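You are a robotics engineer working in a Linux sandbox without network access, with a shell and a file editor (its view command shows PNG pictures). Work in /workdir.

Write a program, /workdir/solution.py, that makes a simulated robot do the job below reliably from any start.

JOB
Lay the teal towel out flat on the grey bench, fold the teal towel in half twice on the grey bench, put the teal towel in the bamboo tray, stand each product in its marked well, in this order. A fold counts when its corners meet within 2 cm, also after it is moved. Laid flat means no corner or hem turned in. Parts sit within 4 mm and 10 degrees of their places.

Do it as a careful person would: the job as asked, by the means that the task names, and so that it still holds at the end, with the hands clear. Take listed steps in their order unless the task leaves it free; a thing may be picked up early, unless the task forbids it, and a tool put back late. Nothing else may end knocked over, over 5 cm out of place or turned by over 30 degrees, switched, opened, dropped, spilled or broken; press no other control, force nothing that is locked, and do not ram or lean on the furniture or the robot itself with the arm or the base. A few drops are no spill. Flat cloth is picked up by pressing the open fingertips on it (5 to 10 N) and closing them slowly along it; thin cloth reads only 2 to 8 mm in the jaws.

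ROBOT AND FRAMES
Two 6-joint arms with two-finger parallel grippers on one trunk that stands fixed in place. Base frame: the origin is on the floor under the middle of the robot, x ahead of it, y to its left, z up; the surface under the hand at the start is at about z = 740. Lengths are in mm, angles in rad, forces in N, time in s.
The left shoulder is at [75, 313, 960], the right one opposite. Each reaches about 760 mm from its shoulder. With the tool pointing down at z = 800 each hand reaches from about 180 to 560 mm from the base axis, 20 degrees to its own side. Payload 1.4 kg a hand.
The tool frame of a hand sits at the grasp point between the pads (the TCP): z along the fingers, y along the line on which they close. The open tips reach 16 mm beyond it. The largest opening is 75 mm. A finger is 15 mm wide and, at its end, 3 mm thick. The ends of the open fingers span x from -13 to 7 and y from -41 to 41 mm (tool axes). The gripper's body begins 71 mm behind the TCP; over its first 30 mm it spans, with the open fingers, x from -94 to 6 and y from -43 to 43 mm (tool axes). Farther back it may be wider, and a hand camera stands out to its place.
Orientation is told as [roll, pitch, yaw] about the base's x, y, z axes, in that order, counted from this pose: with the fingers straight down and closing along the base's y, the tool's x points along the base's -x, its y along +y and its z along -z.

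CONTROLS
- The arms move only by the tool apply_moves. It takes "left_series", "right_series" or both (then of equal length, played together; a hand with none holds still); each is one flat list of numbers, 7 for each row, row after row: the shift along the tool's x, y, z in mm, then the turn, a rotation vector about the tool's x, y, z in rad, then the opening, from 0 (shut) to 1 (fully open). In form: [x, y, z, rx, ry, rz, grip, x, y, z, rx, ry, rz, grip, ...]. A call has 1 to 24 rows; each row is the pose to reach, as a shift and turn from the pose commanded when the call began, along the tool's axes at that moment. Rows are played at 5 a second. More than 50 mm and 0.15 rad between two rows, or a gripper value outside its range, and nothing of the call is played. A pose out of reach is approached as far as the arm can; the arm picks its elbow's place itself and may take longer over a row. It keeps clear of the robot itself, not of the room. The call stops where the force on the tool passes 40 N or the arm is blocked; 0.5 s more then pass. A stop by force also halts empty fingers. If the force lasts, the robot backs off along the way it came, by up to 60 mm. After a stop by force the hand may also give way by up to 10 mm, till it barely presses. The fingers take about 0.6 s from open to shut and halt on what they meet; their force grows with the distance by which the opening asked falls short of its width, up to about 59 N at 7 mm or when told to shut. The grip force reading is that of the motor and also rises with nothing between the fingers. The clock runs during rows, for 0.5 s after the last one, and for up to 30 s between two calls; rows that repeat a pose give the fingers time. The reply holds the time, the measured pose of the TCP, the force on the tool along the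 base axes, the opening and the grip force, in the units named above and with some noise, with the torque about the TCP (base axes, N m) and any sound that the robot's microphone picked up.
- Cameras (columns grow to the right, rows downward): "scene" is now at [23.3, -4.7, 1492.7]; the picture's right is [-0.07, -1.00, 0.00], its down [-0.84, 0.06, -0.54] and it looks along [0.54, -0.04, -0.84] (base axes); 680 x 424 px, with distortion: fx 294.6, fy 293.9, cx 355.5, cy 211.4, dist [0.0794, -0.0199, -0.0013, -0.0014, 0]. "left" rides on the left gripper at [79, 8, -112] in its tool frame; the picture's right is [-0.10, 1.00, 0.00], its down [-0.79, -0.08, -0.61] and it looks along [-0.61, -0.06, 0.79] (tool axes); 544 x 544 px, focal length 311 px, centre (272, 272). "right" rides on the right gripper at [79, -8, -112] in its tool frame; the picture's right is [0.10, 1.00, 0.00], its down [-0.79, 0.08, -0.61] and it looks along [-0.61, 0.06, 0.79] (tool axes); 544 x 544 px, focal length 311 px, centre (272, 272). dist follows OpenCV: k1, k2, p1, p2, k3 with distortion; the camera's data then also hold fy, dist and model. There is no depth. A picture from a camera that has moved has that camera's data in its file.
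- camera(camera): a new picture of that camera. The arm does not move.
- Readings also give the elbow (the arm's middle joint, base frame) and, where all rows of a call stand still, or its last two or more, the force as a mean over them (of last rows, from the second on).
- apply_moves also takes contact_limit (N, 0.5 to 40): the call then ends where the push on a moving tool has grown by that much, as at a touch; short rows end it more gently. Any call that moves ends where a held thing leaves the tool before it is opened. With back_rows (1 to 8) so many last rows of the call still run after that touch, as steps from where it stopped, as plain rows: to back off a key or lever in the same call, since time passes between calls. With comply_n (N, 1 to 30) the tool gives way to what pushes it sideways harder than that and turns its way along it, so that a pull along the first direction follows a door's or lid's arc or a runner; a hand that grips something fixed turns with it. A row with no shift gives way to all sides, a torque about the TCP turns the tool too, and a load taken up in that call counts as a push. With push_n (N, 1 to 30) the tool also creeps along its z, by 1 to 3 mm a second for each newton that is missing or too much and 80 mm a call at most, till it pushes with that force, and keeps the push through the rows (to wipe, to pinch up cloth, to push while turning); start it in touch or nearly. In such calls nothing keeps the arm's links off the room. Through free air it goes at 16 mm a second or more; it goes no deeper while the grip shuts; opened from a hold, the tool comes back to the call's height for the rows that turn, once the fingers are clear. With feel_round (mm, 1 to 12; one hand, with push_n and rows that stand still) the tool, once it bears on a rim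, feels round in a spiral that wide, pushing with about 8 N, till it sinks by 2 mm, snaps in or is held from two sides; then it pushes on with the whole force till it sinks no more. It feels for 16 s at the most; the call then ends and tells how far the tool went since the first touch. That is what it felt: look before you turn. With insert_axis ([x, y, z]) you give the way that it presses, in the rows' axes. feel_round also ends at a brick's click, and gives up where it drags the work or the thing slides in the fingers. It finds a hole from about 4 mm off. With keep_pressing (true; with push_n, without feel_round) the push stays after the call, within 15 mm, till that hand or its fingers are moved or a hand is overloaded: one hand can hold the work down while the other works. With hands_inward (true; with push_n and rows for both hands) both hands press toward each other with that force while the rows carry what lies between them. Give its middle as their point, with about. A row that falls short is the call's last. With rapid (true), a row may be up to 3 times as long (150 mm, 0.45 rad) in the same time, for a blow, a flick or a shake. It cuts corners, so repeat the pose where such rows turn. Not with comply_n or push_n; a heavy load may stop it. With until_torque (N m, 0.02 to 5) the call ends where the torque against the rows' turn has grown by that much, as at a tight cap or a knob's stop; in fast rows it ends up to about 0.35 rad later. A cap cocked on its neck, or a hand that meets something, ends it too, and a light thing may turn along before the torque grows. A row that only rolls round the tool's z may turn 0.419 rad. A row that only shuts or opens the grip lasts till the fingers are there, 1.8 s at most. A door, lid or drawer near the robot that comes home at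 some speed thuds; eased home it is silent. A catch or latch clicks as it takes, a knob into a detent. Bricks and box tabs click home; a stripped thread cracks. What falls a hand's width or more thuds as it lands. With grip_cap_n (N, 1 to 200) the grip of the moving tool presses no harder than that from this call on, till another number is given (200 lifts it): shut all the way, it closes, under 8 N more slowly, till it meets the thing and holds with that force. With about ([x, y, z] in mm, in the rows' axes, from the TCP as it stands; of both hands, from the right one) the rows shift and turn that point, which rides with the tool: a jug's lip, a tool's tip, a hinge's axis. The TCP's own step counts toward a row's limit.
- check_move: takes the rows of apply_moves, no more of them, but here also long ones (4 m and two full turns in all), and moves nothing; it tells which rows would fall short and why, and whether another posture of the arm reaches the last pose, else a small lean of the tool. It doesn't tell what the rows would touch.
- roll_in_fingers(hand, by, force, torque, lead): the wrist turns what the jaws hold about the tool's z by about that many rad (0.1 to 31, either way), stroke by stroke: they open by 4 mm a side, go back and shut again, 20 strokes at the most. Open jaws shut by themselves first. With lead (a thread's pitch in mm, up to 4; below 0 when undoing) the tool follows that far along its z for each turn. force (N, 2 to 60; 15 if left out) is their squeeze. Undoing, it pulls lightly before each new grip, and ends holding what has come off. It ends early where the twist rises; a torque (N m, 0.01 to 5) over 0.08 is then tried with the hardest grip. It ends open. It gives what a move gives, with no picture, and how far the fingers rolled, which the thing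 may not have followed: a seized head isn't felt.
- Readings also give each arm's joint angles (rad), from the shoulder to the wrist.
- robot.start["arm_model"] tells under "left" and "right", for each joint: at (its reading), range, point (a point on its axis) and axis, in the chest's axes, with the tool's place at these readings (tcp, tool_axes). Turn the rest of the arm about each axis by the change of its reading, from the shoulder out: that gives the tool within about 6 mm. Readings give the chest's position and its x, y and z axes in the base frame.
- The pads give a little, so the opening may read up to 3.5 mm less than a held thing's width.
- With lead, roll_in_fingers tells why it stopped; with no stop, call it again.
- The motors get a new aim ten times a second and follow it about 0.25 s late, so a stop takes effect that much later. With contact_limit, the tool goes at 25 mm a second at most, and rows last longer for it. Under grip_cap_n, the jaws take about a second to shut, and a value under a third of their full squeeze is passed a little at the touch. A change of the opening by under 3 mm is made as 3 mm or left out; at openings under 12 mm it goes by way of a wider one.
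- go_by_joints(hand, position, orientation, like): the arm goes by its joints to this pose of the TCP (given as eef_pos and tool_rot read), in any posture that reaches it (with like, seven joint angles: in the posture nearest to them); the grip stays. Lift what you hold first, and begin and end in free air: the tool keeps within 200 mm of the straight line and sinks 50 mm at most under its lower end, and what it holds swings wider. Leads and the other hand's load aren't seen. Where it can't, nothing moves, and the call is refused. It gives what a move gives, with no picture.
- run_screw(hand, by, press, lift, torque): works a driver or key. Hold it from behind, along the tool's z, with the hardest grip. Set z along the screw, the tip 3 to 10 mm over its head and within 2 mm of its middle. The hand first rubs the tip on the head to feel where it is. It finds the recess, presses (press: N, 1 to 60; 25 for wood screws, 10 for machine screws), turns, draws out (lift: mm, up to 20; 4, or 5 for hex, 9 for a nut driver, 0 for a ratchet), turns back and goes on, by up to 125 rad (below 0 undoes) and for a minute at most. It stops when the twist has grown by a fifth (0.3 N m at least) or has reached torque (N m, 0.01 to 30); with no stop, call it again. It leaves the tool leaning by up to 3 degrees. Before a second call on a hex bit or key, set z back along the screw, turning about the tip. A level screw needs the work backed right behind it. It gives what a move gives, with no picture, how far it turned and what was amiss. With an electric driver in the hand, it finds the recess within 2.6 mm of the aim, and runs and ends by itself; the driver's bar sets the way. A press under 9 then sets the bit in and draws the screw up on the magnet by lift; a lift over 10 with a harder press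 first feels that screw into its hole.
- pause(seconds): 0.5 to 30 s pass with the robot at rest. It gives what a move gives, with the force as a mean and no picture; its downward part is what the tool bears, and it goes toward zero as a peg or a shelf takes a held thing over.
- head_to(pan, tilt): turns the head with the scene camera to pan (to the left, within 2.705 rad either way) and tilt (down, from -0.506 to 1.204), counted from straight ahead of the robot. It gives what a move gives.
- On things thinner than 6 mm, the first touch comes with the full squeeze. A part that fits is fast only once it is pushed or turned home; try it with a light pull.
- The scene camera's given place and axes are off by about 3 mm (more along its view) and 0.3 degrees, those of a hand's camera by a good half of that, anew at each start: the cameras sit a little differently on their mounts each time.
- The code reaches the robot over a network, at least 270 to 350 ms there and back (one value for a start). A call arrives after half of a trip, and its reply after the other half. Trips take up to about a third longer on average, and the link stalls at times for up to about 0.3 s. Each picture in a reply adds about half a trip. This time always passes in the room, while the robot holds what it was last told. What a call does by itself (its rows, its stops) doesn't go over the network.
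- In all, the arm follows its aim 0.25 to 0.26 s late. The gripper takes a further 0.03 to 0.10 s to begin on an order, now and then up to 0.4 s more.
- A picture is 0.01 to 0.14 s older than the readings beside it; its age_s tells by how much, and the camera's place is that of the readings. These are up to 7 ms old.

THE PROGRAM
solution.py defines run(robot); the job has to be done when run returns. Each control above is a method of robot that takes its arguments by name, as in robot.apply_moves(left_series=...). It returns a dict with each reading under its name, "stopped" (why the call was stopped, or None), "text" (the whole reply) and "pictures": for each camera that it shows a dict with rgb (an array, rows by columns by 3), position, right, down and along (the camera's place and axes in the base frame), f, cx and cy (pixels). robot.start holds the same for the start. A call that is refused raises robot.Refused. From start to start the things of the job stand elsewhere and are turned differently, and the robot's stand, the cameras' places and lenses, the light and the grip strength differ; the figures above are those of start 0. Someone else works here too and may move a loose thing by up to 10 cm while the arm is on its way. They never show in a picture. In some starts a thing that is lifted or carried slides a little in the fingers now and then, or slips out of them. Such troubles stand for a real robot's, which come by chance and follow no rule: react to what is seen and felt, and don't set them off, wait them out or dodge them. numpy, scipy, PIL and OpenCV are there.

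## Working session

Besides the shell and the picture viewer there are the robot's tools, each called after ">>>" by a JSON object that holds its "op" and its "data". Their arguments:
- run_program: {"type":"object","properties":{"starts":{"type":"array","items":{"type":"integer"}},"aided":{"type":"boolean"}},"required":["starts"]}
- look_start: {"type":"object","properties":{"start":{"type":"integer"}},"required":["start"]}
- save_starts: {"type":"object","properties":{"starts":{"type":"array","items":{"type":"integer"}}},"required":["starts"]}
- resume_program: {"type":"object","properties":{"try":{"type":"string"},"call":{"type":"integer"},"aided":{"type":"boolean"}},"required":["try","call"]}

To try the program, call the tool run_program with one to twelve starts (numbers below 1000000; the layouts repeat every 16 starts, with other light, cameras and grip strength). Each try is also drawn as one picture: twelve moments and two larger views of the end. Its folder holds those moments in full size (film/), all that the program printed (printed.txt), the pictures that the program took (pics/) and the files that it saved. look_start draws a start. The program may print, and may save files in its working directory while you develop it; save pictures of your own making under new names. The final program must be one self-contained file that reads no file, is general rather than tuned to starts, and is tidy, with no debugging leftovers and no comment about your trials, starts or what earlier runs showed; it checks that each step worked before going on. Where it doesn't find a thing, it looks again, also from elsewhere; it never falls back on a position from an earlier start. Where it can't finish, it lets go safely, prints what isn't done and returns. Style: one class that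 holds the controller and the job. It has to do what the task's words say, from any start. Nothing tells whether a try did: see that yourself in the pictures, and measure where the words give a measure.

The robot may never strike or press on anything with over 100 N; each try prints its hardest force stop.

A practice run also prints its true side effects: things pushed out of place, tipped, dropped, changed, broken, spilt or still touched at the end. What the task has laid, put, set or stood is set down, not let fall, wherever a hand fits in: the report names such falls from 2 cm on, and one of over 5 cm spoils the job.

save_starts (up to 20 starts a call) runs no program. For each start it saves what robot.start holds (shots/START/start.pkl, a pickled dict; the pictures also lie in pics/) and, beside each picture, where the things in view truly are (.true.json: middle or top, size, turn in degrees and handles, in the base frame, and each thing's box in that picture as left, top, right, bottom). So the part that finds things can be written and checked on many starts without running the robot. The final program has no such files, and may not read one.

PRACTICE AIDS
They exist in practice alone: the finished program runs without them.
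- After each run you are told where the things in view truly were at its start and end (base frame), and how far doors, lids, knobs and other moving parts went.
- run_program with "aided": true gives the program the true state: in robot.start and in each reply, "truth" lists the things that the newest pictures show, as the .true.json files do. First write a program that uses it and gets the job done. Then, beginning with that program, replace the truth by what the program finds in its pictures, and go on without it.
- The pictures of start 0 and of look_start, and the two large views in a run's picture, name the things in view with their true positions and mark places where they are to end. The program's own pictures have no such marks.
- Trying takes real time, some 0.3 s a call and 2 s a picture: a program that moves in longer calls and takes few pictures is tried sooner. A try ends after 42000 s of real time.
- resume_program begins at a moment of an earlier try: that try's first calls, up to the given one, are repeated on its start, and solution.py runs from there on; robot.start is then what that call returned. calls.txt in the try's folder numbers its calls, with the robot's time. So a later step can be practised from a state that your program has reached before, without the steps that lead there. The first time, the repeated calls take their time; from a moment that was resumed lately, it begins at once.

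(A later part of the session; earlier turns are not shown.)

```bash
cd /workdir; ls runs | grep 082; cat runs/082_start194/printed.txt; echo; grep -n -E "FOUND|PLAN|SIGHT|MARK|DEPTH|>>" runs/082_start194/out.txt | sed -n '/stowed/,$p' | cut -c1-200 | head -90
```

```text
082_start186
082_start187
082_start188
082_start189
082_start190
082_start191
082_start192
082_start193
082_start194
082_start195
082_start196
082_start197
 33 R18/4n1+L18/5 93  98 f1 [[-5,-2],[-7,-19]] m22AGAIN 161  52  51 R32/3n0-L10/7 53  53  53  53 R32/4n1-L18/3 49 R15/4n1+L25/4 47 R23/5n1.+R18/4n1+L9/3 99 f1 [[4,-1],[-8,2]] m12 m5| [[11,-1],[6,2],[-16,1]] 27 m24 h5| [[11,-2],[9,0],[-9,5]] 22 m21 h2|AGAIN 732  25 LONG ey 1|cr 1|se 1|to 1|ma 1|EXC Unfinished('not in its well: cleanser')

441:==== MARK stowed 266 737.2 1980
455:FOUND cleanser [ 168.4 -139.9  -20.1] 90 0 [0.04, 0.01, 0.15, 0.21, 0.16, 0.22, 0.08]
456:FOUND toner [-6.3  0.7 -0.5] 0 0 [0.34, 0.43, 0.4, 0.44, -0.0, 0.0, 0.0]
457:FOUND serum [-5.1  1.8 -1.3] 1 0 [0.19, 0.23, 0.42, 0.0, 0.0, 0.0, 0.0]
458:FOUND mask [-5.9  0.8  0.4] 2 0 [0.53, 0.44, 0.43, 0.19, 0.0, 0.0, 0.0]
459:FOUND cream [-5.8  1.3  0.1] 3 0 [0.56, 0.49, 0.34, 0.0, 0.0, 0.0, 0.0]
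460:FOUND eye gel [-5.9  1.2 -1. ] 1 0 [0.38, 0.51, 0.57, 0.35, 0.0, 0.0, 0.0]
461:PLAN eye gel 12.982187066823299 0 45
464:SIGHT eye gel [-3.2 -0.9  0.9  0.   0.   0. ] 0.75
468:SIGHT eye gel [-0.2  1.1 -0.9  0.   0.   0. ] 0.79
482:DEPTH 13.954267136051612
485:==== MARK done eye gel 294 816.3 2078
486:PLAN cream 8.4132629349845 0 50
489:SIGHT cream [-3.3 -0.9 -0.8  0.   0.   0. ] 0.66
493:SIGHT cream [ 0.5 -0.7 -1.   0.   0.   0. ] 0.7
511:DEPTH 14.946898846719023
514:==== MARK done cream 313 856.4 2121
515:PLAN serum 13.73702263815427 0 30
518:SIGHT serum [-3.5 -0.8  1.6  0.   0.   0. ] 0.64
522:SIGHT serum [-0.5 -1.4 -0.2  0.   0.   0. ] 0.7
537:DEPTH 15.020709883735663
540:==== MARK done serum 329 889.9 2159
541:PLAN toner 13.705689375416647 20 30
544:SIGHT toner [-1.4  0.5  1.5  0.   0.   0. ] 0.55
548:SIGHT toner [-1.6 -0.8 -0.3  0.   0.   0. ] 0.57
565:DEPTH 13.68446040728054
568:==== MARK done toner 347 927.4 2203
569:PLAN cleanser -99.0 -180 -130
584:FOUND cleanser [ 166.9 -143.3  -18.5] 95 0 [0.07, 0.18, 0.18, 0.23, 0.15, 0.17, 0.08]
585:FOUND toner [-4.4 -0.5  1. ] 6 0 [0.39, 0.34, 0.24, 0.35, 0.27, 0.39, 0.43]
586:FOUND serum [-2.3  0.8 -1.1] 6 0 [0.17, 0.25, 0.24, 0.26, 0.26, 0.29, 0.3]
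589:FOUND mask [-5.7  0.5  0.4] 2 0 [0.54, 0.35, 0.04, 0.1, 0.0, 0.0, 0.0, 0.39]
590:FOUND cream [-7.  -0.8  0.6] 2 0 [0.5, 0.05, 0.01, 0.12, 0.18, 0.08, 0.29, 0.24]
591:FOUND eye gel [-4.3 -0.3 -0.4] 6 0 [0.26, 0.32, 0.24, 0.31, 0.33, 0.37, 0.38, 0.0]
592:PLAN cleanser -99.0 -180 -130
607:FOUND cleanser [ 178.1 -145.6  -22.8] 91 0 [0.11, 0.23, 0.18, 0.2, 0.08, 0.08, 0.18]
608:FOUND toner [-4.3 -0.7  1. ] 5 0 [0.4, 0.34, 0.24, 0.35, 0.29, 0.39, 0.44]
609:FOUND serum [-3.7  0.6 -0.4] 5 0 [0.17, 0.25, 0.22, 0.29, 0.27, 0.29, 0.3]
610:FOUND mask [-6.4 -0.2  1. ] 5 0 [0.53, 0.32, 0.05, 0.18, 0.0, 0.0, 0.0]
611:FOUND cream [-6.5 -1.  -0.4] 0 0 [0.5, 0.04, 0.02, 0.12, 0.18, 0.09, 0.3]
612:FOUND eye gel [-4.  -0.2 -1. ] 5 0 [0.26, 0.32, 0.24, 0.31, 0.31, 0.38, 0.38]
613:PLAN cleanser -99.0 -180 -130
628:FOUND cleanser [ 167.1 -142.7  -18.5] 95 0 [0.06, 0.18, 0.19, 0.22, 0.15, 0.17, 0.08]
629:FOUND toner [-4.2 -0.2  1. ] 6 0 [0.39, 0.35, 0.29, 0.35, 0.26, 0.38, 0.43]
630:FOUND serum [-1.9  1.  -1.7] 5 0 [0.18, 0.19, 0.26, 0.29, 0.28, 0.29, 0.32]
633:FOUND mask [-6.4  0.8  0.4] 0 0 [0.54, 0.36, 0.01, 0.06, 0.0, 0.0, 0.0, 0.37]
634:FOUND cream [-5.7 -0.9  0.2] 2 0 [0.51, 0.06, 0.03, 0.15, 0.17, 0.08, 0.27, 0.34]
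635:FOUND eye gel [-3.6 -0.1 -1. ] 6 0 [0.26, 0.33, 0.26, 0.34, 0.3, 0.36, 0.36, 0.0]
636:PLAN mask -3.5731189479192977 20 35
639:SIGHT mask [-1.2  1.6 -0.2  0.   0.   0. ] 0.68
643:SIGHT mask [-0.6 -0.1 -0.   0.   0.   0. ] 0.65
661:DEPTH 15.069444292779849
664:==== MARK done mask 412 1118.8 2423
665:PLAN cleanser -99.0 -180 -130
680:FOUND cleanser [ 208.2 -132.5  -10.3] 76 0 [0.16, 0.12, 0.14, 0.15, 0.15, 0.14, 0.18]
681:FOUND toner [-4.5  0.4  1.2] 5 0 [0.42, 0.36, 0.28, 0.32, 0.28, 0.35, 0.45]
682:FOUND serum [-3.8  0.8 -0.3] 4 0 [0.15, 0.0, 0.26, 0.07, 0.23, 0.3, 0.31]
683:FOUND mask [-7.8 -0.5  0.9] 1 0 [0.45, 0.29, 0.37, 0.44, 0.22, 0.34, 0.43]
684:FOUND cream [-8.4 -0.5  1.3] 1 0 [0.48, 0.32, 0.07, 0.47, 0.17, 0.08, 0.29]
685:FOUND eye gel [-5.3  0.1  0.1] 5 0 [0.25, 0.0, 0.26, 0.03, 0.33, 0.35, 0.38]
686:PLAN cleanser -99.0 -180 -130
701:FOUND cleanser [ 209.  -132.5  -10.2] 78 0 [0.16, 0.11, 0.16, 0.21, 0.12, 0.15, 0.18]
702:FOUND toner [-4.2  0.3  0.7] 5 0 [0.44, 0.36, 0.24, 0.41, 0.26, 0.35, 0.44]
703:FOUND serum [-3.8  0.7  0.1] 5 0 [0.16, 0.0, 0.24, 0.32, 0.26, 0.28, 0.31]
704:FOUND mask [-7.2 -0.6  0.3] 0 0 [0.46, 0.14, 0.36, 0.44, 0.2, 0.37, 0.42]
705:FOUND cream [-6.7 -0.9  0.4] 1 0 [0.5, 0.37, 0.13, 0.46, 0.19, 0.09, 0.28]
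706:FOUND eye gel [-5.5  0.1  0.5] 6 0 [0.26, 0.0, 0.29, 0.07, 0.32, 0.34, 0.4]
707:PLAN cleanser -99.0 -180 -130
722:FOUND cleanser [ 209.6 -133.   -10.9] 76 0 [0.16, 0.12, 0.16, 0.18, 0.14, 0.15, 0.19]
723:FOUND toner [-4.7  0.5  1. ] 4 0 [0.4, 0.33, 0.29, 0.45, 0.28, 0.35, 0.44]
724:FOUND serum [-3.6  1.2  0.1] 5 0 [0.14, 0.0, 0.28, 0.36, 0.25, 0.31, 0.29]
725:FOUND mask [-7.3 -0.5  0.4] 1 0 [0.46, 0.13, 0.36, 0.45, 0.22, 0.37, 0.42]
726:FOUND cream [-6.6 -0.7  0.6] 2 0 [0.49, 0.35, 0.18, 0.48, 0.17, 0.09, 0.27]
727:FOUND eye gel [-5.5  0.3  0.5] 6 0 [0.24, 0.0, 0.34, 0.07, 0.33, 0.32, 0.38]
728:PLAN cleanser -99.0 -180 -130
743:FOUND cleanser [ 209.2 -132.9  -10.7] 76 0 [0.17, 0.11, 0.17, 0.19, 0.13, 0.14, 0.19]
744:FOUND toner [-3.9  0.   0.7] 5 0 [0.42, 0.36, 0.27, 0.39, 0.28, 0.38, 0.44]
745:FOUND serum [-3.3  1.4 -0.6] 5 0 [0.15, 0.0, 0.23, 0.36, 0.25, 0.28, 0.29]
746:FOUND mask [-6.4 -1.4 -0.3] 2 0 [0.47, 0.14, 0.34, 0.43, 0.22, 0.35, 0.42]
747:FOUND cream [-6.2 -0.7  0.5] 2 0 [0.49, 0.38, 0.15, 0.47, 0.17, 0.09, 0.27]
748:FOUND eye gel [-4.7  0.3  0. ] 6 0 [0.25, 0.0, 0.32, 0.06, 0.33, 0.35, 0.37]
749:PLAN cleanser -99.0 -180 -130
764:FOUND cleanser [ 208.8 -132.4  -10. ] 76 0 [0.17, 0.13, 0.17, 0.2, 0.12, 0.14, 0.18]
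765:FOUND toner [-4.2  0.1  0.9] 5 0 [0.42, 0.36, 0.27, 0.43, 0.25, 0.36, 0.45]
766:FOUND serum [-3.3  1.3 -0.3] 5 0 [0.15, 0.0, 0.26, 0.38, 0.21, 0.3, 0.29]
767:FOUND mask [-7.8 -0.3  0.7] 0 0 [0.46, 0.13, 0.37, 0.46, 0.21, 0.38, 0.43]
768:FOUND cream [-7.3 -0.7  0.9] 1 0 [0.49, 0.37, 0.15, 0.48, 0.18, 0.09, 0.29]
769:FOUND eye gel [-5.6 -0.   0.3] 6 0 [0.25, 0.0, 0.3, 0.07, 0.33, 0.33, 0.38]
```

```bash
cd /workdir; cat runs/082_start197/printed.txt; echo; grep -n -E "FOUND mask|PLAN|SIGHT mask|MARK|DEPTH|>>|NOTE mask|HELD|PLUNGE" runs/082_start197/out.txt | sed -n '/stowed/,$p' | cut -c1-220 | head -120
```

```text
 33 R20/4n1+L21/6 89  96 f1 [[7,-1],[-13,15]] m18 m7| [[8,5],[33,-15],[20,-26]] 36 m31 h11| [[7,3],[33,-15],[20,-20]] 36 m31 h13|AGAIN 270  27 R18/5n0.-L21/4 44 R29/4n1-L21/6 68  96  98  98  97  98  98  97  100 LONG cl 1|ma 0 False [-364. -173.  -16.] 89|ma 0 False [-363. -171.  -16.] 89|ma 2 False [-373. -173.  -15.] 0|cr 1|ey 1|to 1|EXC RuntimeError('long')

401:==== MARK stowed 232 622.8 1536
418:FOUND mask [-0.4  1.   0.9] 1 0 [0.57, 0.06, 0.48, 0.23, 0.0, 0.0, 0.0]
421:PLAN cleanser 12.474644324678286 0 55
434:HELD [-0.5 -1.6  0.6  0.   0.  -0. ] 0.6
438:HELD [-0.1 -0.1 -0.2  0.   0.  -0. ] 0.56
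443:PLUNGE [-1.8 -2.   4. ] 1
445:DEPTH 14.353347797852734
448:==== MARK done cleanser 263 707.0 1635
449:PLAN mask -6.599936440368351 20 55
452:SIGHT mask [ 0.  -0.9 -0.8  0.   0.   0. ] 0.59
456:SIGHT mask [ 0.2  1.4 -0.4  0.   0.   0. ] 0.73
461:HELD [-0.1 -1.6  0.3  0.  -0.  -0. ] 0.54
462:NOTE mask foot [ 1.2 -9.2 43.3] true [-0.4 -9.  43. ] ERR [-0.8  0.1  0.2] tilt 6.8 7 held [ 7.7 -1.6  5.9] 0 [-0.   0.  -0.1] [-0.1 -0.1 -0. ] [677.  199.1 146.8]
467:HELD [-0.2 -0.4  0.1 -0.   0.   0. ] 0.66
468:NOTE mask foot [ 2.   0.8 44.7] true [ 0.6  2.  44. ] ERR [-1.2 -0.7  0.5] tilt 7.3 7 held [ 7.5 -2.   6. ] 0 [0.  0.  0.4] [-0.  0. -0.] [676.8 197.5 146.1]
473:HELD [ 2.1  0.3  0.4  0.   0.  -0. ] 0.67
474:NOTE mask foot [ 2.1  0.8 40.9] true [ 0.6  2.  40. ] ERR [-0.9 -0.8  0.8] tilt 6.8 6 held [ 9.6 -1.7  6.4] 0 [-0.  -0.   0.2] [-0.1 -0.  -0. ] [676.7 197.  146.4]
480:HELD [-0.8  0.2  0.5  0.   0.   0. ] 0.66
481:NOTE mask foot [ 1.5 -2.1 44.5] true [-0.4 -1.  44. ] ERR [-0.6 -0.7  0.4] tilt 7.0 6 held [ 8.8 -1.5  6.9] 0 [-0.   0.   0.1] [-0.1 -0.  -0. ] [676.9 198.1 146.5]
486:HELD [ 1.3  0.1 -0.3  0.   0.  -0. ] 0.62
487:NOTE mask foot [ 2.4 -0.3 44.9] true [ 0.6  1.  44. ] ERR [-0.8 -0.8  0.7] tilt 7.2 6 held [10.1 -1.4  6.6] 0 [-0.   0.   0.3] [-0. -0. -0.] [676.9 198.1 146.4]
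492:HELD [-1.   0.2 -0.2  0.   0.  -0. ] 0.6
493:NOTE mask foot [ 1.9  2.1 42.7] true [ 0.6  3.  42. ] ERR [-1.2 -0.4  0.6] tilt 6.9 6 held [ 9.2 -1.1  6.3] 0 [0.  0.  0.4] [-0.  0. -0.] [676.7 197.  146.3]
498:HELD [ 0.3 -0.1 -1.1  0.   0.  -0. ] 0.55
499:NOTE mask foot [ 1.3 -1.5 44. ] true [ 0.6 -1.  43. ] ERR [-1.9  0.1  0.8] tilt 7.4 6 held [ 9.4 -1.2  5.2] 0 [-0.   0.   0.5] [-0.  0. -0.] [676.6 196.9 146.2]
504:HELD [ 0.1  0.1 -0.   0.   0.   0. ] 0.49
505:NOTE mask foot [ 1.5  1.4 41.6] true [ 1.6  2.  41. ] ERR [-2.4 -0.1  0.5] tilt 6.7 6 held [ 9.6 -1.   5.2] 0 [-0.   0.   0.4] [-0.  0. -0.] [676.6 196.8 146.4]
524:==== MARK done mask 319 825.8 1809
544:FOUND mask [1.  0.4 2. ] 90 89 [0.39, 0.0, 0.21, 0.37, 0.0, 0.0, 0.0, 0.15]
547:PLAN mask -7.923486384991846 0 55
550:SIGHT mask [-3.2 -0.8  0.2 -0.   0.   0. ] 0.45
554:SIGHT mask [ 0.5 -0.1 -0.1  0.  -0.   0. ] 0.55
557:     >> ['left hand out of reach, approached as far as the arm can: row 5 (row 5: joint 4 at its end (1 is at the shoulder); short by 11.0 mm and 0.0 rad)']
561:HELD [-0.7 -1.   0.3  0.  -0.  -0. ] 0.65
562:NOTE mask foot [ 1.3 -5.4 51.3] true [ 0.6 -5.  51. ] ERR [-1.8 -0.1  0.1] tilt 7.0 7 held [ 7.7 -1.   6.4] 0 [-0.   0.   0.3] [-0. -0. -0.] [677.2 199.6 146.3]
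567:HELD [-0.8 -0.3  0.5  0.   0.  -0. ] 0.53
568:NOTE mask foot [ 0.9  1.3 52.2] true [-0.4  2.  51. ] ERR [-1.1 -0.1  1. ] tilt 7.0 6 held [ 6.9 -1.3  6.8] 0 [-0.   0.   0.1] [-0. -0. -0.] [676.9 198.5 146.2]
572:HELD [ 0.9 -0.  -0.1  0.   0.  -0. ] 0.58
573:NOTE mask foot [ 1.5  0.9 52. ] true [ 0.6  2.  51. ] ERR [-1.8 -0.4  0.9] tilt 7.5 7 held [ 7.8 -1.4  6.8] 0 [-0.   0.   0.1] [-0. -0. -0.] [676.6 197.4 146.2]
577:HELD [ 0.6  0.2 -0.9  0.   0.  -0. ] 0.53
578:NOTE mask foot [-0.9 -0.3 51. ] true [-1.4  1.  50. ] ERR [-2.1 -0.5  0.8] tilt 7.4 6 held [ 8.5 -1.2  5.9] 0 [-0.   0.   0.1] [ 0.  -0.1 -0. ] [676.6 197.5 146.1]
582:HELD [-0.1  0.1 -0.1  0.   0.   0. ] 0.48
583:NOTE mask foot [ 0.3  1.1 51.8] true [ 0.6  2.  51. ] ERR [-2.9 -0.2  0.7] tilt 7.2 6 held [ 8.4 -1.1  5.8] 0 [ 0.   0.  -0.1] [-0.1 -0.1 -0. ] [676.6 197.3 146. ]
587:HELD [ 0.3 -0.6 -0.4 -0.   0.   0. ] 0.45
588:NOTE mask foot [-0.6  0.3 50.3] true [-0.4  2.  49. ] ERR [-2.6 -1.3  1.2] tilt 6.7 6 held [ 8.7 -1.8  5.4] 0 [-0.   0.  -0.1] [ 0.  -0.1 -0. ] [676.2 197.1 146.2]
593:HELD [-0.3 -0.4  0.4  0.   0.  -0. ] 0.49
594:NOTE mask foot [ 1.5  0.6 48.2] true [ 1.6  2.  47. ] ERR [-2.5 -1.   1.1] tilt 6.7 6 held [ 8.4 -2.2  5.8] 0 [-0.   0.   0.2] [ 0.  -0.1 -0. ] [676.8 196.7 146.3]
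599:HELD [-0.8  0.7  0.8  0.   0.  -0. ] 0.43
600:NOTE mask foot [-0.6  1.1 48.7] true [-1.4  3.  48. ] ERR [-1.6 -1.4  0.6] tilt 6.5 6 held [ 7.6 -1.5  6.6] 0 [-0.   0.   0.1] [-0.1 -0.1 -0. ] [676.6 197.4 146.1]
619:==== MARK done mask 387 996.2 2038
639:FOUND mask [1.2 2.1 2.1] 89 89 [0.37, 0.0, 0.29, 0.36, 0.0, 0.0, 0.0, 0.19]
642:PLAN mask -6.639255715533635 0 55
645:SIGHT mask [-3.3 -1.8  0.2 -0.   0.   0. ] 0.44
649:SIGHT mask [ 0.4  0.2 -0.   0.  -0.   0. ] 0.52
656:HELD [-2.2 -1.2  0.4 -0.   0.  -0. ] 0.55
657:NOTE mask foot [ 4.7 -2.2 43.1] true [ 2.6 -1.  44. ] ERR [-0.4 -0.5 -1.1] tilt 7.2 12 held [ 7.6 -1.2  3.9] 0 [-0.   0.   0.4] [-0. -0. -0.] [676.6 197.5 146.2]
662:HELD [ 0.2 -0.2 -2.2  0.1  0.  -0.1] 0.56
665:HELD [ 0.3  0.3  0.1  0.  -0.  -0. ] 0.53
666:NOTE mask foot [ 5.6 -0.9 42.9] true [ 2.6 -0.  42. ] ERR [-2.  -0.1  0.3] tilt 14.0 13 held [ 8.2 -1.2  1.7] 0 [-0. -0. -0.] [-0.1 -0.1  0. ] [676.2 196.8 146.6]
669:HELD [ 0.1 -0.2 -0.5  0.  -0.  -0. ] 0.55
670:NOTE mask foot [ 2.2 -0.1 21.7] true [-1.4 -0.  21. ] ERR [-1.6  0.7  0. ] tilt 14.4 13 held [ 8.2 -1.2  1.5] 0 [ 0.   0.  -0.4] [-0.1 -0.2 -0. ] [676.  196.7 146.5]
676:HELD [ 0.4 -0.2 -0.1  0.  -0.  -0. ] 0.6
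677:NOTE mask foot [-1.6 -1.3 43.5] true [-4.4 -0.  42. ] ERR [-2.3 -0.5  0.8] tilt 14.3 13 held [ 8.6 -1.5  1.4] 0 [-0.  -0.   0.1] [-0.1 -0.1  0. ] [683.  196.4 146.2]
680:HELD [-0.5  0.   0.1  0.  -0.  -0. ] 0.59
681:NOTE mask foot [-2.2 -1.3 14.8] true [-5.4 -0.  14. ] ERR [-1.8 -0.6  0.1] tilt 13.9 12 held [ 8.3 -1.4  1.4] 0 [ 0.  -0.  -0.5] [-0.1 -0.2  0. ] [683.4 196.8 146.7]
687:PLUNGE [-6.4  2.  11. ] 17
689:DEPTH -6.631518608953911
692:HELD [ 1.4  0.2  1.   0.  -0.  -0. ] 0.54
693:NOTE mask foot [-2.2  0.4 37.5] true [-5.4  2.  37. ] ERR [-1.8 -0.9 -0.2] tilt 14.0 15 held [ 9.8 -1.3  2.5] 0 [ 0.  -0.   0.1] [-0.1 -0.1 -0. ] [688.4 194.6 146.8]
696:HELD [-0.  -0.4 -0.2  0.  -0.  -0. ] 0.6
697:NOTE mask foot [-3.1  0.7 17.4] true [-6.4  2.  17. ] ERR [-1.6 -0.7 -0.2] tilt 13.6 14 held [ 9.7 -1.5  2.4] 0 [ 0.  -0.  -0.4] [-0.1 -0.2  0. ] [688.3 194.9 146.6]
703:PLUNGE [-7.4  2.   5. ] 15
705:DEPTH -4.555180746450105
722:==== MARK done mask 461 1171.2 2279
740:FOUND mask [ 1.2  1.9 -0.1] 0 0 [0.46, 0.0, 0.21, 0.42, 0.0, 0.0, 0.0]
743:PLAN cream 12.183875781836356 0 50
755:HELD [-0.2 -1.3 -0.2  0.   0.   0. ] 0.58
759:HELD [0.1 0.  0.2 0.  0.  0. ] 0.53
762:PLUNGE [0.6 0.2 1. ] 0
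764:DEPTH 14.28204206171506
767:==== MARK done cream 490 1247.7 2366
768:PLAN eye gel 13.214758656253233 20 40
780:HELD [ 0.2 -1.5 -0.1  0.   0.  -0. ] 0.76
784:HELD [ 0.5 -0.1 -0.2  0.  -0.  -0. ] 0.72
791:PLUNGE [1.7 1.4 6. ] 1
793:DEPTH 14.403094301025249
796:==== MARK done eye gel 509 1287.3 2407
797:PLAN toner 10.924636193306622 20 55
810:HELD [-1.2 -1.8 -0.2  0.  -0.  -0. ] 0.65
814:HELD [ 0.9  0.6  0.2 -0.  -0.   0. ] 0.7
820:PLUNGE [0.4 1.8 2. ] 0
822:DEPTH 13.963089636077598
825:==== MARK done toner 528 1325.9 2452
```

```bash
cd /workdir; cat src/d_wares.py; sed -n 441,461p runs/082_start194/out.txt | cut -c1-200; ls runs/082_start194 runs/082_start194/pics | head -20;  ls runs/082_start194/pics | wc -l
```

```text
    # -------------------------------------------------------------- seeing the products
    # A product's pose is six numbers: its middle, and its axis from foot to cap.

    def likeness(self, view, name, blur):
        """A map of the view's edges (by their doubled angle) and of how much it has the colour of a product's cap."""
        if blur not in view:
            smooth = cv2.GaussianBlur(np.log(view["rgb"] + 0.1).astype("f4"), (0, 0), 0.8)
            smooth += smooth - smooth.mean(2, keepdims=True)  # steps in colour count double
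            gx, gy = (cv2.Sobel(smooth, -1, i, 1 - i) / 8 for i in (1, 0))
            tensor = np.dstack([(gx * gx - gy * gy).sum(2), (2 * gx * gy).sum(2)])
            tensor /= (np.linalg.norm(tensor, axis=2, keepdims=True) + 0.02 ** 2) ** 0.8
            view[blur] = cv2.GaussianBlur(tensor * cv2.erode(view["clear"], None)[..., None], (0, 0), blur)
        off = np.linalg.norm(chroma(view["rgb"]) - chroma(SHAPES[name][3]), axis=2)
        colour = view["clear"] * (view["rgb"].max(2) > 0.3) / (1 + (off / 0.2) ** 4)
        return np.dstack([view[blur], cv2.GaussianBlur(colour, (0, 0), blur)]).astype("f4")

    def product_scores(self, view, likeness, name, poses):
        """How well a view bears out each of these poses of a product."""
        points, directions, faces, inside = product_model(name)
        middles, axes = poses[:, :3], unit(poses[:, 3:])
        towards = unit(view["eye"] - middles)
        across = unit(np.cross(towards, axes))
        frames = np.stack([across, np.cross(axes, across), axes], 1)
        pixels, ahead, within = (project(view, middles[:, None] + own @ frames)
                                 for own in (points, points + 0.5 * directions, inside))
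        dx, dy = np.moveaxis(ahead - pixels, -1, 0)
        length = np.hypot(dx, dy) + 1e-6
        edges = sample(likeness, pixels)
        strength = (edges[..., 0] * (dy * dy - dx * dx) - edges[..., 1] * 2 * dx * dy) / length ** 2
        weights = length * (faces * (towards * axes).sum(1, keepdims=True) >= 0)
        return (strength * weights).sum(1) / weights.sum(1) * (0.1 + sample(likeness, within)[..., 2].mean(1))

    def surface(self, points):
        """The height of the caddy or the bench under these points."""
        own = relative(self.things["caddy"], points)
        return np.where((abs(own[:, :2]) < (100, 65)).all(1), CADDY_TOP, BENCH)

    def product_prior(self, name, poses):
        """How likely these poses of a product are in themselves: it is mostly upright, and never sunk in wood."""
        rise = unit(poses[:, 3:])[:, 2]
        in_well = (rise > 0.995) & (np.linalg.norm(poses[:, :3] - self.seat(name)[:3], axis=1) < 6)
        return np.where(in_well, 1.5 + (name in self.stood),
                        (underside(name, poses) > self.surface(poses[:, :3]) - 8) * (1 + 0.3 * (rise > 0.85)))

    def fit_product(self, views, name, poses, spreads):
        """From these first guesses, the product's pose that fits the views best, and its score in each view. The
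        spreads are the sizes of the changes to try, round by round."""
        chance = np.random.default_rng(0)
        for spread in spreads:
            maps = [self.likeness(view, name, max(0.5, spread * (0.3 if view["camera"] == "scene" else 0.9)))
                    for view in views]
            for _ in range(3):
                scores = np.array([self.product_scores(view, likeness, name, poses)
                                   for view, likeness in zip(views, maps)])
                order = np.argsort(-scores.sum(0) * self.product_prior(name, poses))
                best, score = poses[order[0]], scores[:, order[0]]
                cells = np.round(poses[order[:3000], :3] / (2 * spread))
                poses = poses[order[np.sort(np.unique(cells, axis=0, return_index=True)[1])[:int(6 + 10 * spread)]]]
                changes = chance.normal(0, spread, (len(poses) * 60, 6)) * np.repeat([1, 0.04], 3)
                changes[::3, 3:] = 0
                poses = np.r_[poses, np.tile(poses, (60, 1)) + changes * chance.uniform(0.2, 1, (len(changes), 1))]
        return np.r_[best[:3], unit(best[3:])], score

    def find_product(self, views, name):
        """Search the bench for a product that stands or lies; gives its pose and its score in each view."""
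        radius, height = SHAPES[name][:2]
        spots = ground(240, 800, -200, 600, 0, 5).reshape(-1, 3)
        spots[:, 2] = self.surface(spots)
        guesses = np.array([np.c_[spots + middle * UP, np.tile(axis, (len(spots), 1))] for middle, axis in
                            [(6 + height / 2, UP)] + [(3 + radius, heading(angle)) for angle in range(0, 360, 20)]])
        caps = guesses[..., :3] + (height / 2 - 4) * guesses[..., 3:]
        cues = np.array([sample(self.likeness(view, name, 4), project(view, caps)) for view in views])
        cue = (cues[..., 2] * np.linalg.norm(cues[..., :2], axis=-1) ** 0.5).sum(0)
        guesses = guesses.reshape(-1, 6)[np.argsort(-cue.ravel())[:20000]]
        known = [self.seat(name), self.products.get(name, guesses[0])]
        return self.fit_product(views, name, np.r_[known, guesses], (4, 2.5, 1.2))

    def refine_product(self, view, name, guess, freedom):
        """Fit a product's outline to a view; the rows of freedom are the likely changes of the guessed pose.
        Gives the pose and how well its sides, its foot and its cap match."""
        amounts = np.zeros(len(freedom))
        for span in (6, 4, 3, 2, 2):
            pose = guess + amounts @ freedom
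            points, normals, parts = product_outline(name, pose, view["eye"])
            spots = project(view, points)
            push = np.stack([project(view, points + 0.01 * d) - spots for d in np.eye(3)], 1) / 0.01
            across = unit((normals[..., None] * push).sum(1))
            pixels, strength, visible = self.trace(view, spots, across, span)
            colours = sample(view["rgb"], np.array([pixels - 3 * across, pixels + 3 * across]))
            inside, outside = np.linalg.norm(chroma(colours) - chroma(SHAPES[name][3]), axis=2)
            strength *= (parts != 1) | (inside < outside + 0.12)  # the foot has the cap's colour
            error, push = ((spots - pixels) * across).sum(1), (push * across[:, None]).sum(2)
            jacobian = np.c_[push, push * ((points - pose[:3]) @ pose[3:])[:, None]] @ freedom.T
            weight = (strength > 0) * (1 + (error / (0.5 * span)) ** 2) ** -2 / (0.6 * span) ** 2
            amounts -= np.linalg.solve(np.eye(len(freedom)) + jacobian.T @ (jacobian * weight[:, None]),
                                       amounts + jacobian.T @ (weight * error))
        pose = guess + amounts @ freedom
        matches = np.bincount(parts, np.tanh(4 * strength) / (1 + error ** 2), 3)
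        shares = (matches + 1) / (np.bincount(parts, visible, 3) + 3)
        return np.r_[pose[:3], unit(pose[3:])], (shares + 0.05).prod() ** (1 / 3) - 0.05

    def see_product(self, view, name, guess, freedom, reach, cost):
        """The best outline fit from first guesses within reach of this one: across it, along it and in depth.
        Each mm that a fit lies off the guess costs it so much of its score."""
        ray = unit(guess[:3] - view["eye"])
        across = unit(np.cross(guess[3:], ray))
        axes = np.c_[[across, np.cross(ray, across), ray], np.zeros((3, 3))]
        fits = [self.refine_product(view, name, guess + shift @ axes, freedom)
                for shift in product(*(range(-size, size + 1, 4) for size in reach))]
        return max(((pose, score - cost * np.linalg.norm(pose - guess)) for pose, score in fits), key=lambda f: f[1])

    def hide_products(self, view, before=None):
        """Leave out the parts of a view that the products cover: all of them, or those that stand before one."""
        rim = np.array([heading(angle) for angle in range(0, 360, 30)])
        distances = {name: np.linalg.norm((pose[:3] - view["eye"])[:2]) for name, pose in self.products.items()}
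        for name, pose in self.products.items():
            radius, height = SHAPES[name][:2]
            points = np.r_[(radius + 2) * rim - height / 2 * UP, (radius + 2) * rim + (height / 2 + 2) * UP]
            points = pose[:3] + points @ swing(UP, pose[3:]).T
            ahead = ((points - view["eye"]) @ view["axes"][:, 2]).min() > 10
            if ahead and distances[name] < distances.get(before, np.inf):
                cv2.fillConvexPoly(view["clear"], cv2.convexHull(project(view, points).astype("i4")), 0)

    def see_caddy(self, view):
        """Fit the caddy to a close view, in which the products hide a part of it. Tells whether it was found."""
        start, clear = self.things["caddy"], view["clear"].copy()
        self.hide_products(view)
        for shift in sorted(product(range(-12, 13, 6), repeat=2), key=np.linalg.norm):
            self.things["caddy"], view["slack"] = start + [*shift, 0], np.zeros(6)
            self.aim_camera(view)
            if self.fit([view], ["caddy"], (8, 8, 5, 3, 2), slack=3)[0] > 0.6:
                break
            self.things["caddy"] = start
        view["clear"] = clear
        return self.things["caddy"] is not start
==== MARK stowed 266 737.2 1980
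267 cam scene look/overlook/survey
268 745.9 carry/travel/view_from l tips [422.4 181.5 894.6] err [ 0.3  0.7 -0.7] [-0.3 -0.1 -0. ] F [-3.1, 0.8, -0.4] gap 75.0
269 cam left look/view_from/survey_products
270 750.4 carry/travel/view_from l tips [404.2 202.4 892.4] err [-0.2  0.6 -2.9] [0.2 0.4 0.2] F [1.9, -0.1, -0.1] gap 75.0
271 cam left look/view_from/survey_products
272 754.9 carry/travel/view_from l tips [417.4 226.5 894. ] err [-0.9  1.  -1.3] [ 0.3 -0.2  0.2] F [-2.9, 0.6, -0.5] gap 75.0
273 cam left look/view_from/survey_products
274 758.5 carry/travel/view_from l tips [566.  157.1 881.8] err [1.4 1.7 1.6] [-0.3 -0.   0.1] F [-0.1, -0.8, 0.2] gap 75.0
275 cam left look/view_from/survey_products
276 762.2 carry/travel/view_from l tips [536.9 173.1 923.1] err [ 1.   0.3 -6. ] [0.4 0.3 0.2] F [-1.5, 0.5, -1.4] gap 75.0
277 cam left look/view_from/survey_products
278 765.8 carry/travel/view_from l tips [581.2 179.1 889.5] err [-0.1  0.6  1.8] [ 0.2 -0.2  0. ] F [-3.2, 0.2, 0.2] gap 75.0
279 cam left look/view_from/survey_products
FOUND cleanser [ 168.4 -139.9  -20.1] 90 0 [0.04, 0.01, 0.15, 0.21, 0.16, 0.22, 0.08]
FOUND toner [-6.3  0.7 -0.5] 0 0 [0.34, 0.43, 0.4, 0.44, -0.0, 0.0, 0.0]
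FOUND serum [-5.1  1.8 -1.3] 1 0 [0.19, 0.23, 0.42, 0.0, 0.0, 0.0, 0.0]
FOUND mask [-5.9  0.8  0.4] 2 0 [0.53, 0.44, 0.43, 0.19, 0.0, 0.0, 0.0]
FOUND cream [-5.8  1.3  0.1] 3 0 [0.56, 0.49, 0.34, 0.0, 0.0, 0.0, 0.0]
FOUND eye gel [-5.9  1.2 -1. ] 1 0 [0.38, 0.51, 0.57, 0.35, 0.0, 0.0, 0.0]
PLAN eye gel 12.982187066823299 0 45
runs/082_start194:
calls.txt
film.png
out.txt
printed.txt
solution.py
states.pkl
0ls: cannot access 'runs/082_start194/pics': No such file or directory
ls: cannot access 'runs/082_start194/pics': No such file or directory
```

```bash
cd /workdir; sed -n 412,482p runs/082_start197/out.txt | cut -c1-200; cat src/b_arm.py
```

```text
243 cam left look/view_from/survey_products
244 650.6 carry/travel/view_from l tips [609.1 216.3 889.4] err [ 0.3 -0.7  1.6] [ 0.5 -0.7 -0.1] F [1.8, -0.4, 1.2] gap 75.0
245 cam left look/view_from/survey_products
FOUND cleanser [-0.7  1.7 -0.2] 0 0 [0.38, 0.31, 0.37, 0.39, 0.0, 0.0, 0.0]
FOUND toner [-0.4  1.6  0.3] 0 0 [0.41, 0.47, 0.47, 0.46, 0.0, 0.0, 0.0]
FOUND serum [ 0.7  1.3 -2. ] 2 0 [0.23, 0.2, 0.37, 0.42, 0.0, 0.0, 0.0]
FOUND mask [-0.4  1.   0.9] 1 0 [0.57, 0.06, 0.48, 0.23, 0.0, 0.0, 0.0]
FOUND cream [-0.6  1.6 -0.1] 1 0 [0.56, 0.46, 0.5, 0.19, 0.0, 0.0, 0.0]
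FOUND eye gel [ 0.1  1.2 -0.7] 0 0 [0.45, 0.52, 0.53, 0.32, 0.0, 0.0, 0.0]
PLAN cleanser 12.474644324678286 0 55
246 673.7 carry/travel/pick l tips [500.1 212.7 850.5] err [ 2.9 -1.5 -1.3] [ 0.1 -0.6  0. ] F [2.4, -0.9, -0.1] gap 49.9
247 cam left look/sight/pick
SIGHT cleanser [ 0.4 -1.6 -2.6  0.   0.   0. ] 0.36
248 676.2 pick/stand/stand_products l tips [500.2 210.9 843.5] err [ 2.5 -1.6 -1.7] [ 0.1 -0.5  0.2] F [1.1, 0.3, 1.1] gap 49.9
249 678.5 lower/pick/stand l tips [496.3 213.2 793.6] err [ 1.2 -1.  -2.2] [ 0.1 -0.4 -0.1] F [-0.1, -0.6, 0.9] gap 49.9
250 cam left look/sight/pick
SIGHT cleanser [0.3 2.2 2.4 0.  0.  0. ] 0.66
251 681.3 lower/pick/stand l tips [498.6 214.7 798.4] err [ 1.9 -1.  -0.5] [ 0.1 -0.5 -0.1] F [0.5, -0.9, 1.0] gap 49.9
252 683.8 pick/stand/stand_products l tips [498.6 214.4 797.6] err [ 1.8 -1.3 -1.3] [ 0.1 -0.6 -0.1] F [-0.3, -0.4, 1.3] gap 29.9
253 686.1 shift/pick/stand l tips [492.4 215.5 848.2] err [ -4.1  -0.2 -10.3] [ 0.4  0.9 -0.2] F [-0.1, -0.1, -2.8] gap 29.9
254 690.4 carry/travel/place l tips [720.6 129.6 850.3] err [-2.2  2.6 -4.4] [0.5 0.4 0. ] F [-1.5, 0.0, 0.0] gap 29.9
255 cam left look/approach/place
HELD [-0.5 -1.6  0.6  0.   0.  -0. ] 0.6
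NOTE cleanser foot [-1.1  2.8 40.4] true [-1.8  2.  40. ] ERR [0.8 0.6 0.4] tilt 0.4 1 held [12.2 -1.6  8.5] 0 [ 0.  -0.  -0.5] [ 0.  -0.1 -0. ] [676.4 196.1 146.5]
256 693.8 lower/approach/place l tips [722.6 126.6 831.8] err [-1.4  2.5 -2.7] [ 0.4  0.3 -0.1] F [0.1, 0.7, -0.2] gap 29.9
257 cam left look/approach/place
HELD [-0.1 -0.1 -0.2  0.   0.  -0. ] 0.56
NOTE cleanser foot [ 1.3 -0.2 21.5] true [ 0.2 -1.  22. ] ERR [ 1.   0.7 -0.5] tilt 0.3 1 held [12.2 -1.6  8.4] 0 [-0.  -0.  -1.1] [ 0.  -0.2  0. ] [676.3 196.1 146.3]
258 697.4 lower/approach/place l tips [722.2 125.9 812.9] err [-0.5  1.7 -3. ] [ 0.4  0.3 -0.1] F [0.4, 0.5, 0.0] gap 29.9
259 699.3 lower/approach/place l tips [720.8 125.3 814. ] err [-1.   0.2 -2.2] [ 0.4  0.3 -0.2] F [1.8, -0.5, -0.1] gap 29.9
260 701.1 lower/approach/place l tips [721.  126.5 814.2] err [-1.2  0.  -1.2] [ 0.4  0.3 -0.2] F [1.6, -0.5, -0.6] gap 29.9
PLUNGE [-1.8 -2.   4. ] 1
261 703.6 shift/place/stand l tips [721.3 126.3 796. ] err [-0.9 -0.2  0.5] [ 0.4  0.2 -0.2] F [-2.5, -0.5, 0.5] gap 29.9
DEPTH 14.353347797852734
262 704.9 set_opening/place/stand l tips [722.4 126.  797.1] err [ 0.1 -0.5  1.5] [ 0.4 -0.2 -0.1] F [0.0, -0.3, 0.2] gap 49.9
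263 707.0 shift/stand/stand_products l tips [722.4 125.6 856.9] err [ 0.2 -0.8 -8.5] [ 0.5  0.2 -0.2] F [0.2, -0.1, -0.9] gap 49.9
==== MARK done cleanser 263 707.0 1635
PLAN mask -6.599936440368351 20 55
264 712.0 carry/travel/pick l tips [422.6 153.9 806. ] err [ 1.8 -4.5 -0.8] [ 0.1 -0.5 -0.3] F [-0.2, 0.5, 1.7] gap 59.8
265 cam left look/sight/pick
SIGHT mask [ 0.  -0.9 -0.8  0.   0.   0. ] 0.59
266 714.2 pick/stand/stand_products l tips [421.9 154.1 799.1] err [ 1.2 -3.5 -2.8] [ 0.4 -0.1 -0. ] F [-2.2, 2.5, 3.9] gap 59.8
267 716.1 lower/pick/stand l tips [421.4 159.  771.1] err [ 1.8 -2.1 -2.6] [ 0.2 -0.5 -0.3] F [1.0, 0.7, 4.5] gap 59.8
268 cam left look/sight/pick
SIGHT mask [ 0.2  1.4 -0.4  0.   0.   0. ] 0.73
269 719.3 pick/stand/stand_products l tips [420.8 160.4 769.2] err [ 1.3 -0.7 -4.5] [ 0.3 -0.3 -0.2] F [0.5, -0.3, 0.7] gap 40.6
270 721.6 shift/pick/stand l tips [416.7 163.  825.5] err [-2.8  1.8 -8.1] [ 0.6  0.2 -0.2] F [1.5, 0.5, -3.3] gap 40.6
271 726.3 carry/travel/place l tips [754.5 178.9 825.9] err [-1.1 -3.8 -0.5] [ 0.4  0.3 -0.6] F [-10.6, 3.0, 1.8] gap 40.6
272 cam left look/approach/place
HELD [-0.1 -1.6  0.3  0.  -0.  -0. ] 0.54
NOTE mask foot [ 1.2 -9.2 43.3] true [-0.4 -9.  43. ] ERR [-0.8  0.1  0.2] tilt 6.8 7 held [ 7.7 -1.6  5.9] 0 [-0.   0.  -0.1] [-0.1 -0.1 -0. ] [677.  199.1 146.8]
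273 729.9 lower/approach/place l tips [757.8 189.  811.9] err [ 3.3 -2.9  8.4] [ 0.1 -1.2 -0. ] F [-3.9, 0.2, 1.4] gap 40.6
274 731.8 lower/approach/place l tips [757.  188.2 812.7] err [ 7.5 -3.  17.9] [-0.4 -2.6  0. ] F [-0.8, 0.3, 1.7] gap 40.6
275 735.1 carry/travel/place l tips [754.5 187.1 827.1] err [-1.4 -0.9  0.4] [ 0.3 -0.2 -0.2] F [0.4, 0.5, 0.6] gap 40.6
276 cam left look/approach/place
HELD [-0.2 -0.4  0.1 -0.   0.   0. ] 0.66
NOTE mask foot [ 2.   0.8 44.7] true [ 0.6  2.  44. ] ERR [-1.2 -0.7  0.5] tilt 7.3 7 held [ 7.5 -2.   6. ] 0 [0.  0.  0.4] [-0.  0. -0.] [676.8 197.5 146.1]
277 739.0 lower/approach/place l tips [756.  186.5 812.4] err [ 3.2 -0.4 10.2] [-0.  -1.3 -0.1] F [-1.1, 0.7, 0.0] gap 40.6
278 740.8 lower/approach/place l tips [755.2 186.2 812.9] err [ 7.4 -0.3 20.2] [-0.4 -2.7  0. ] F [-0.2, 0.6, 2.1] gap 40.6
279 744.2 carry/travel/place l tips [755.4 186.7 825.4] err [ 0.2  0.8 -1.1] [ 0.7  0.3 -0.1] F [5.6, -0.7, 0.6] gap 40.6
280 cam left look/approach/place
HELD [ 2.1  0.3  0.4  0.   0.  -0. ] 0.67
NOTE mask foot [ 2.1  0.8 40.9] true [ 0.6  2.  40. ] ERR [-0.9 -0.8  0.8] tilt 6.8 6 held [ 9.6 -1.7  6.4] 0 [-0.  -0.   0.2] [-0.1 -0.  -0. ] [676.7 197.  146.4]
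281 747.6 lower/approach/place l tips [757.1 185.8 812.9] err [2.4 0.4 7.2] [ 0.4 -0.6 -0. ] F [-7.6, 1.9, 3.2] gap 40.5
282 749.5 lower/approach/place l tips [758.5 184.9 813.4] err [ 6.5 -0.9 15.7] [-0.1 -2.   0.1] F [-1.7, 1.0, 0.6] gap 40.6
283 751.3 lower/approach/place l tips [758.2 185.5 813.9] err [10.9 -1.9 24.5] [-0.6 -3.6  0.3] F [0.6, 0.7, 2.5] gap 40.5
284 754.7 carry/travel/place l tips [754.2 184.7 828.7] err [-1.8 -0.9  0.3] [ 0.6  0.1 -0.1] F [0.9, -0.5, 0.8] gap 40.6
285 cam left look/approach/place
HELD [-0.8  0.2  0.5  0.   0.   0. ] 0.66
NOTE mask foot [ 1.5 -2.1 44.5] true [-0.4 -1.  44. ] ERR [-0.6 -0.7  0.4] tilt 7.0 6 held [ 8.8 -1.5  6.9] 0 [-0.   0.   0.1] [-0.1 -0.  -0. ] [676.9 198.1 146.5]
286 758.0 lower/approach/place l tips [757.9 185.6 814.6] err [ 3.2 -2.1 10.4] [ 0.2 -1.1  0.2] F [-2.7, 1.0, 2.0] gap 40.6

class Unfinished(Exception):
    """A step of the job can't be completed."""


class Job:
    """The controller of the two arms and the job that it does."""

    def __init__(self, robot):
        self.robot = robot
        self.reading = robot.start
        self.errors = {hand: np.zeros(10) for hand in HANDS}  # of the joints' readings, see arm_joints
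        self.mounts = {camera: np.zeros(6) for camera in HANDS + ("scene",)}
        self.sent = {hand: self.read_pose(hand) for hand in HANDS}  # the commanded poses, in the readings' terms
        self.opening = {hand: OPEN for hand in HANDS}
        self.things = {}    # name: (x, y, yaw)
        self.products = {}  # name: middle and axis, as last seen
        self.stood = set()  # the products that are in their wells
        self.head = robot.start["head pan, tilt"]
        self.taken_at = None  # where the left hand can set down the product that it holds
        self.trails = 0     # how often the towel has been trailed over the bench
        self.lane = 0.0     # y of the middle of the free strip of bench in front of the robot

    # -------------------------------------------------------------- poses

    def read_pose(self, hand):
        angles = self.reading[hand + "_tool_rot"]
        return np.array(self.reading[hand + "_eef_pos"]), Rotation.from_euler("xyz", angles).as_matrix() @ TOOL_DOWN

    def true_pose(self, hand, p, R):
        """Where the tool truly is when it reads as (p, R)."""
        pivots, axes, shares, _ = arm_joints(hand, p, R)
        for pivot, twist in zip(pivots[::-1], turn(axes * (shares @ self.errors[hand])[:, None])[::-1]):
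            p, R = pivot + twist @ (p - pivot), twist @ R
        return p, R

    def as_read(self, hand, p, R):
        """How the tool reads when it truly is at (p, R)."""
        read_p, read_R = p, R
        for _ in range(4):
            true_p, true_R = self.true_pose(hand, read_p, read_R)
            read_p, read_R = read_p + p - true_p, turn(rotvec(R @ true_R.T @ read_R))
        return read_p, read_R

    def pose(self, hand):
        return self.true_pose(hand, *self.read_pose(hand))

    def aim(self, hand, shift=(0, 0, 0)):
        """The commanded pose, shifted."""
        p, R = self.true_pose(hand, *self.sent[hand])
        return p + shift, R

    def tips(self, hand):
        p, R = self.pose(hand)
        return p + TIP * R[:, 2]

    def gap(self, hand):
        return self.reading[hand + "_finger_gap"]

    def room(self, hand, p, R):
        """How well a pose keeps clear of the joint limits, the robot's deck and the bench; below zero it doesn't."""
        balls, radii = BALLS[:, :3] @ R.T + p, BALLS[:, 3]
        deck = np.maximum(balls[:, 0] - DECK[0], balls[:, 2] - DECK[1]) - radii
        return min(arm_joints(hand, *self.as_read(hand, p, R))[3], deck.min() / 2, (balls[:, 2] - radii - BENCH).min())

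    def apart(self, poses):
        """How far the wrists keep from each other with the hands at these poses, or else where they are."""
        a, b = (wrist_balls(hand, *self.as_read(hand, *poses.get(hand, self.aim(hand)))) for hand in HANDS)
        return (np.linalg.norm(a[:, None, :3] - b[:, :3], axis=2) - a[:, 3:] - b[:, 3]).min()

    def eased(self, hand, tips, R):
        """The pose with the fingertips at tips and, of the orientations near R that have room, the nearest."""
        out = bearing(np.asarray(tips) - arm_base(hand))
        best = (-np.inf, None)
        for twist, lean in sorted(product((0, 6, -6, 12, -12, 20, -20), (0, 7, -7, 14, -14, 21, 28, 36, 45)),
                                  key=np.linalg.norm):
            pose = by_tips(tips, leaning(turn(np.radians(twist) * UP) @ R, out, lean))
            room = self.room(hand, *pose)
            if room > 3:
                return pose
            best = max(best, (room, pose), key=lambda option: option[0])
        return best[1]

    def station(self, spots):
        """Poses for the hands' (fingertips, orientation): eased, and leaning inwards if the wrists would meet."""
        for lean in range(0, 36, 5):
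            middle = np.mean([tips for tips, _ in spots.values()], 0)
            poses = {hand: self.eased(hand, tips, leaning(R, bearing(middle - tips), lean))
                     for hand, (tips, R) in spots.items()}
            if len(poses) == 1 or self.apart(poses) > 35:
                break
        return poses

    # -------------------------------------------------------------- moving

    def play(self, rows, **options):
        """Play each hand's rows of (position, rotation, opening in mm). Tells whether they all ran."""
        for first in range(0, len(next(iter(rows.values()))), 24):
            series = {}
            for hand, own in rows.items():
                origin, frame = self.sent[hand]
                numbers = series[hand + "_series"] = []
                for p, R, self.opening[hand] in own[first:first + 24]:
                    p, R = self.sent[hand] = self.as_read(hand, p, R)
                    numbers += np.r_[(p - origin) @ frame, rotvec(frame.T @ R), self.opening[hand] / OPEN].tolist()
            self.reading = self.robot.apply_moves(**series, **options)
            ran = not self.reading["stopped"] and "out of reach" not in self.reading["text"]
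            if not ran or "push_n" in options:
                self.sent.update({hand: self.read_pose(hand) for hand in rows})
            if not ran:
                return False
        return True

    def move(self, paths, step=40, opening=None, rest=1, **options):
        """Move the hands together, each through its list of poses, in rows of at most step mm."""
        rows = {hand: [self.aim(hand)] for hand in paths}
        for poses in zip(*paths.values()):
            legs = {hand: (*rows[hand][-1], p - rows[hand][-1][0], rotvec(R @ rows[hand][-1][1].T))
                    for hand, (p, R) in zip(paths, poses)}
            count = 1 + int(max(max(np.linalg.norm(shift) / step, np.linalg.norm(twist) / 0.13)
                                for _, _, shift, twist in legs.values()))
            for hand, (p, R, shift, twist) in legs.items():
                rows[hand] += [(p + shift * i / count, turn(twist * i / count) @ R) for i in range(1, count + 1)]
        return self.play({hand: [(*pose, self.opening[hand] if opening is None else opening)
                                 for pose in own[1:] + own[-1:] * rest] for hand, own in rows.items()}, **options)

    def shift(self, hands, by, **options):
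        return self.move({hand: [self.aim(hand, by)] for hand in hands}, **options)

    def carry(self, stations, **options):
        """Move through stations, each the (fingertips, orientation) of every hand that moves."""
        poses = [self.station(spots) for spots in stations]
        return self.move({hand: [pose[hand] for pose in poses] for hand in poses[0]}, **options)

    def travel(self, poses, **options):
        """Take the hands to these poses by a way that passes over everything on the bench. Where the arms are
        stopped, they back away from the robot and from each other and try again."""
        for _ in range(3):
            stations = [{} for _ in range(6)]
            for hand, (p, R) in poses.items():
                start, start_R = self.aim(hand)
                start, end = start + TIP * start_R[:, 2], p + TIP * R[:, 2]
                middle_R = halfway(start_R, R)
                if np.linalg.norm(rotvec(R @ start_R.T)) > 2:  # the short way round may pass the wrist's stop
                    middle_R = facing(bearing((start + end) / 2 - arm_base(hand)), 20)
                turns = start_R, halfway(start_R, middle_R), middle_R, halfway(middle_R, R), R
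                for station, tips, own_R in zip(stations, np.linspace(start, end, 5), turns):
                    station[hand] = at_height(tips, max(tips[2], SAFE - TIP)), own_R
                stations[-1][hand] = end, R
            self.carry(stations, **options)
            off = max(np.linalg.norm(self.tips(hand) - tips) for hand, (tips, _) in stations[-1].items())
            if 12 < off < 35:
                self.sent.update({hand: self.read_pose(hand) for hand in poses})
                self.carry(stations[-1:], **options)
            if off < 35:
                return True
            for hand in poses:
                ahead = np.clip(340 - self.pose(hand)[0][0], -30, 45)
                self.shift([hand], (ahead, 15 * SIDE[hand], 25), step=15)
        return False

    def park(self, hands=HANDS):
        """Move the hands out of the scene camera's view of the bench."""
        places = {hand: np.array([260, 470 * SIDE[hand], 960]) for hand in hands}
        poses = {hand: (p, facing()) for hand, p in places.items() if np.linalg.norm(self.pose(hand)[0] - p) > 20}
        if poses:
            self.travel(poses, step=46)
```

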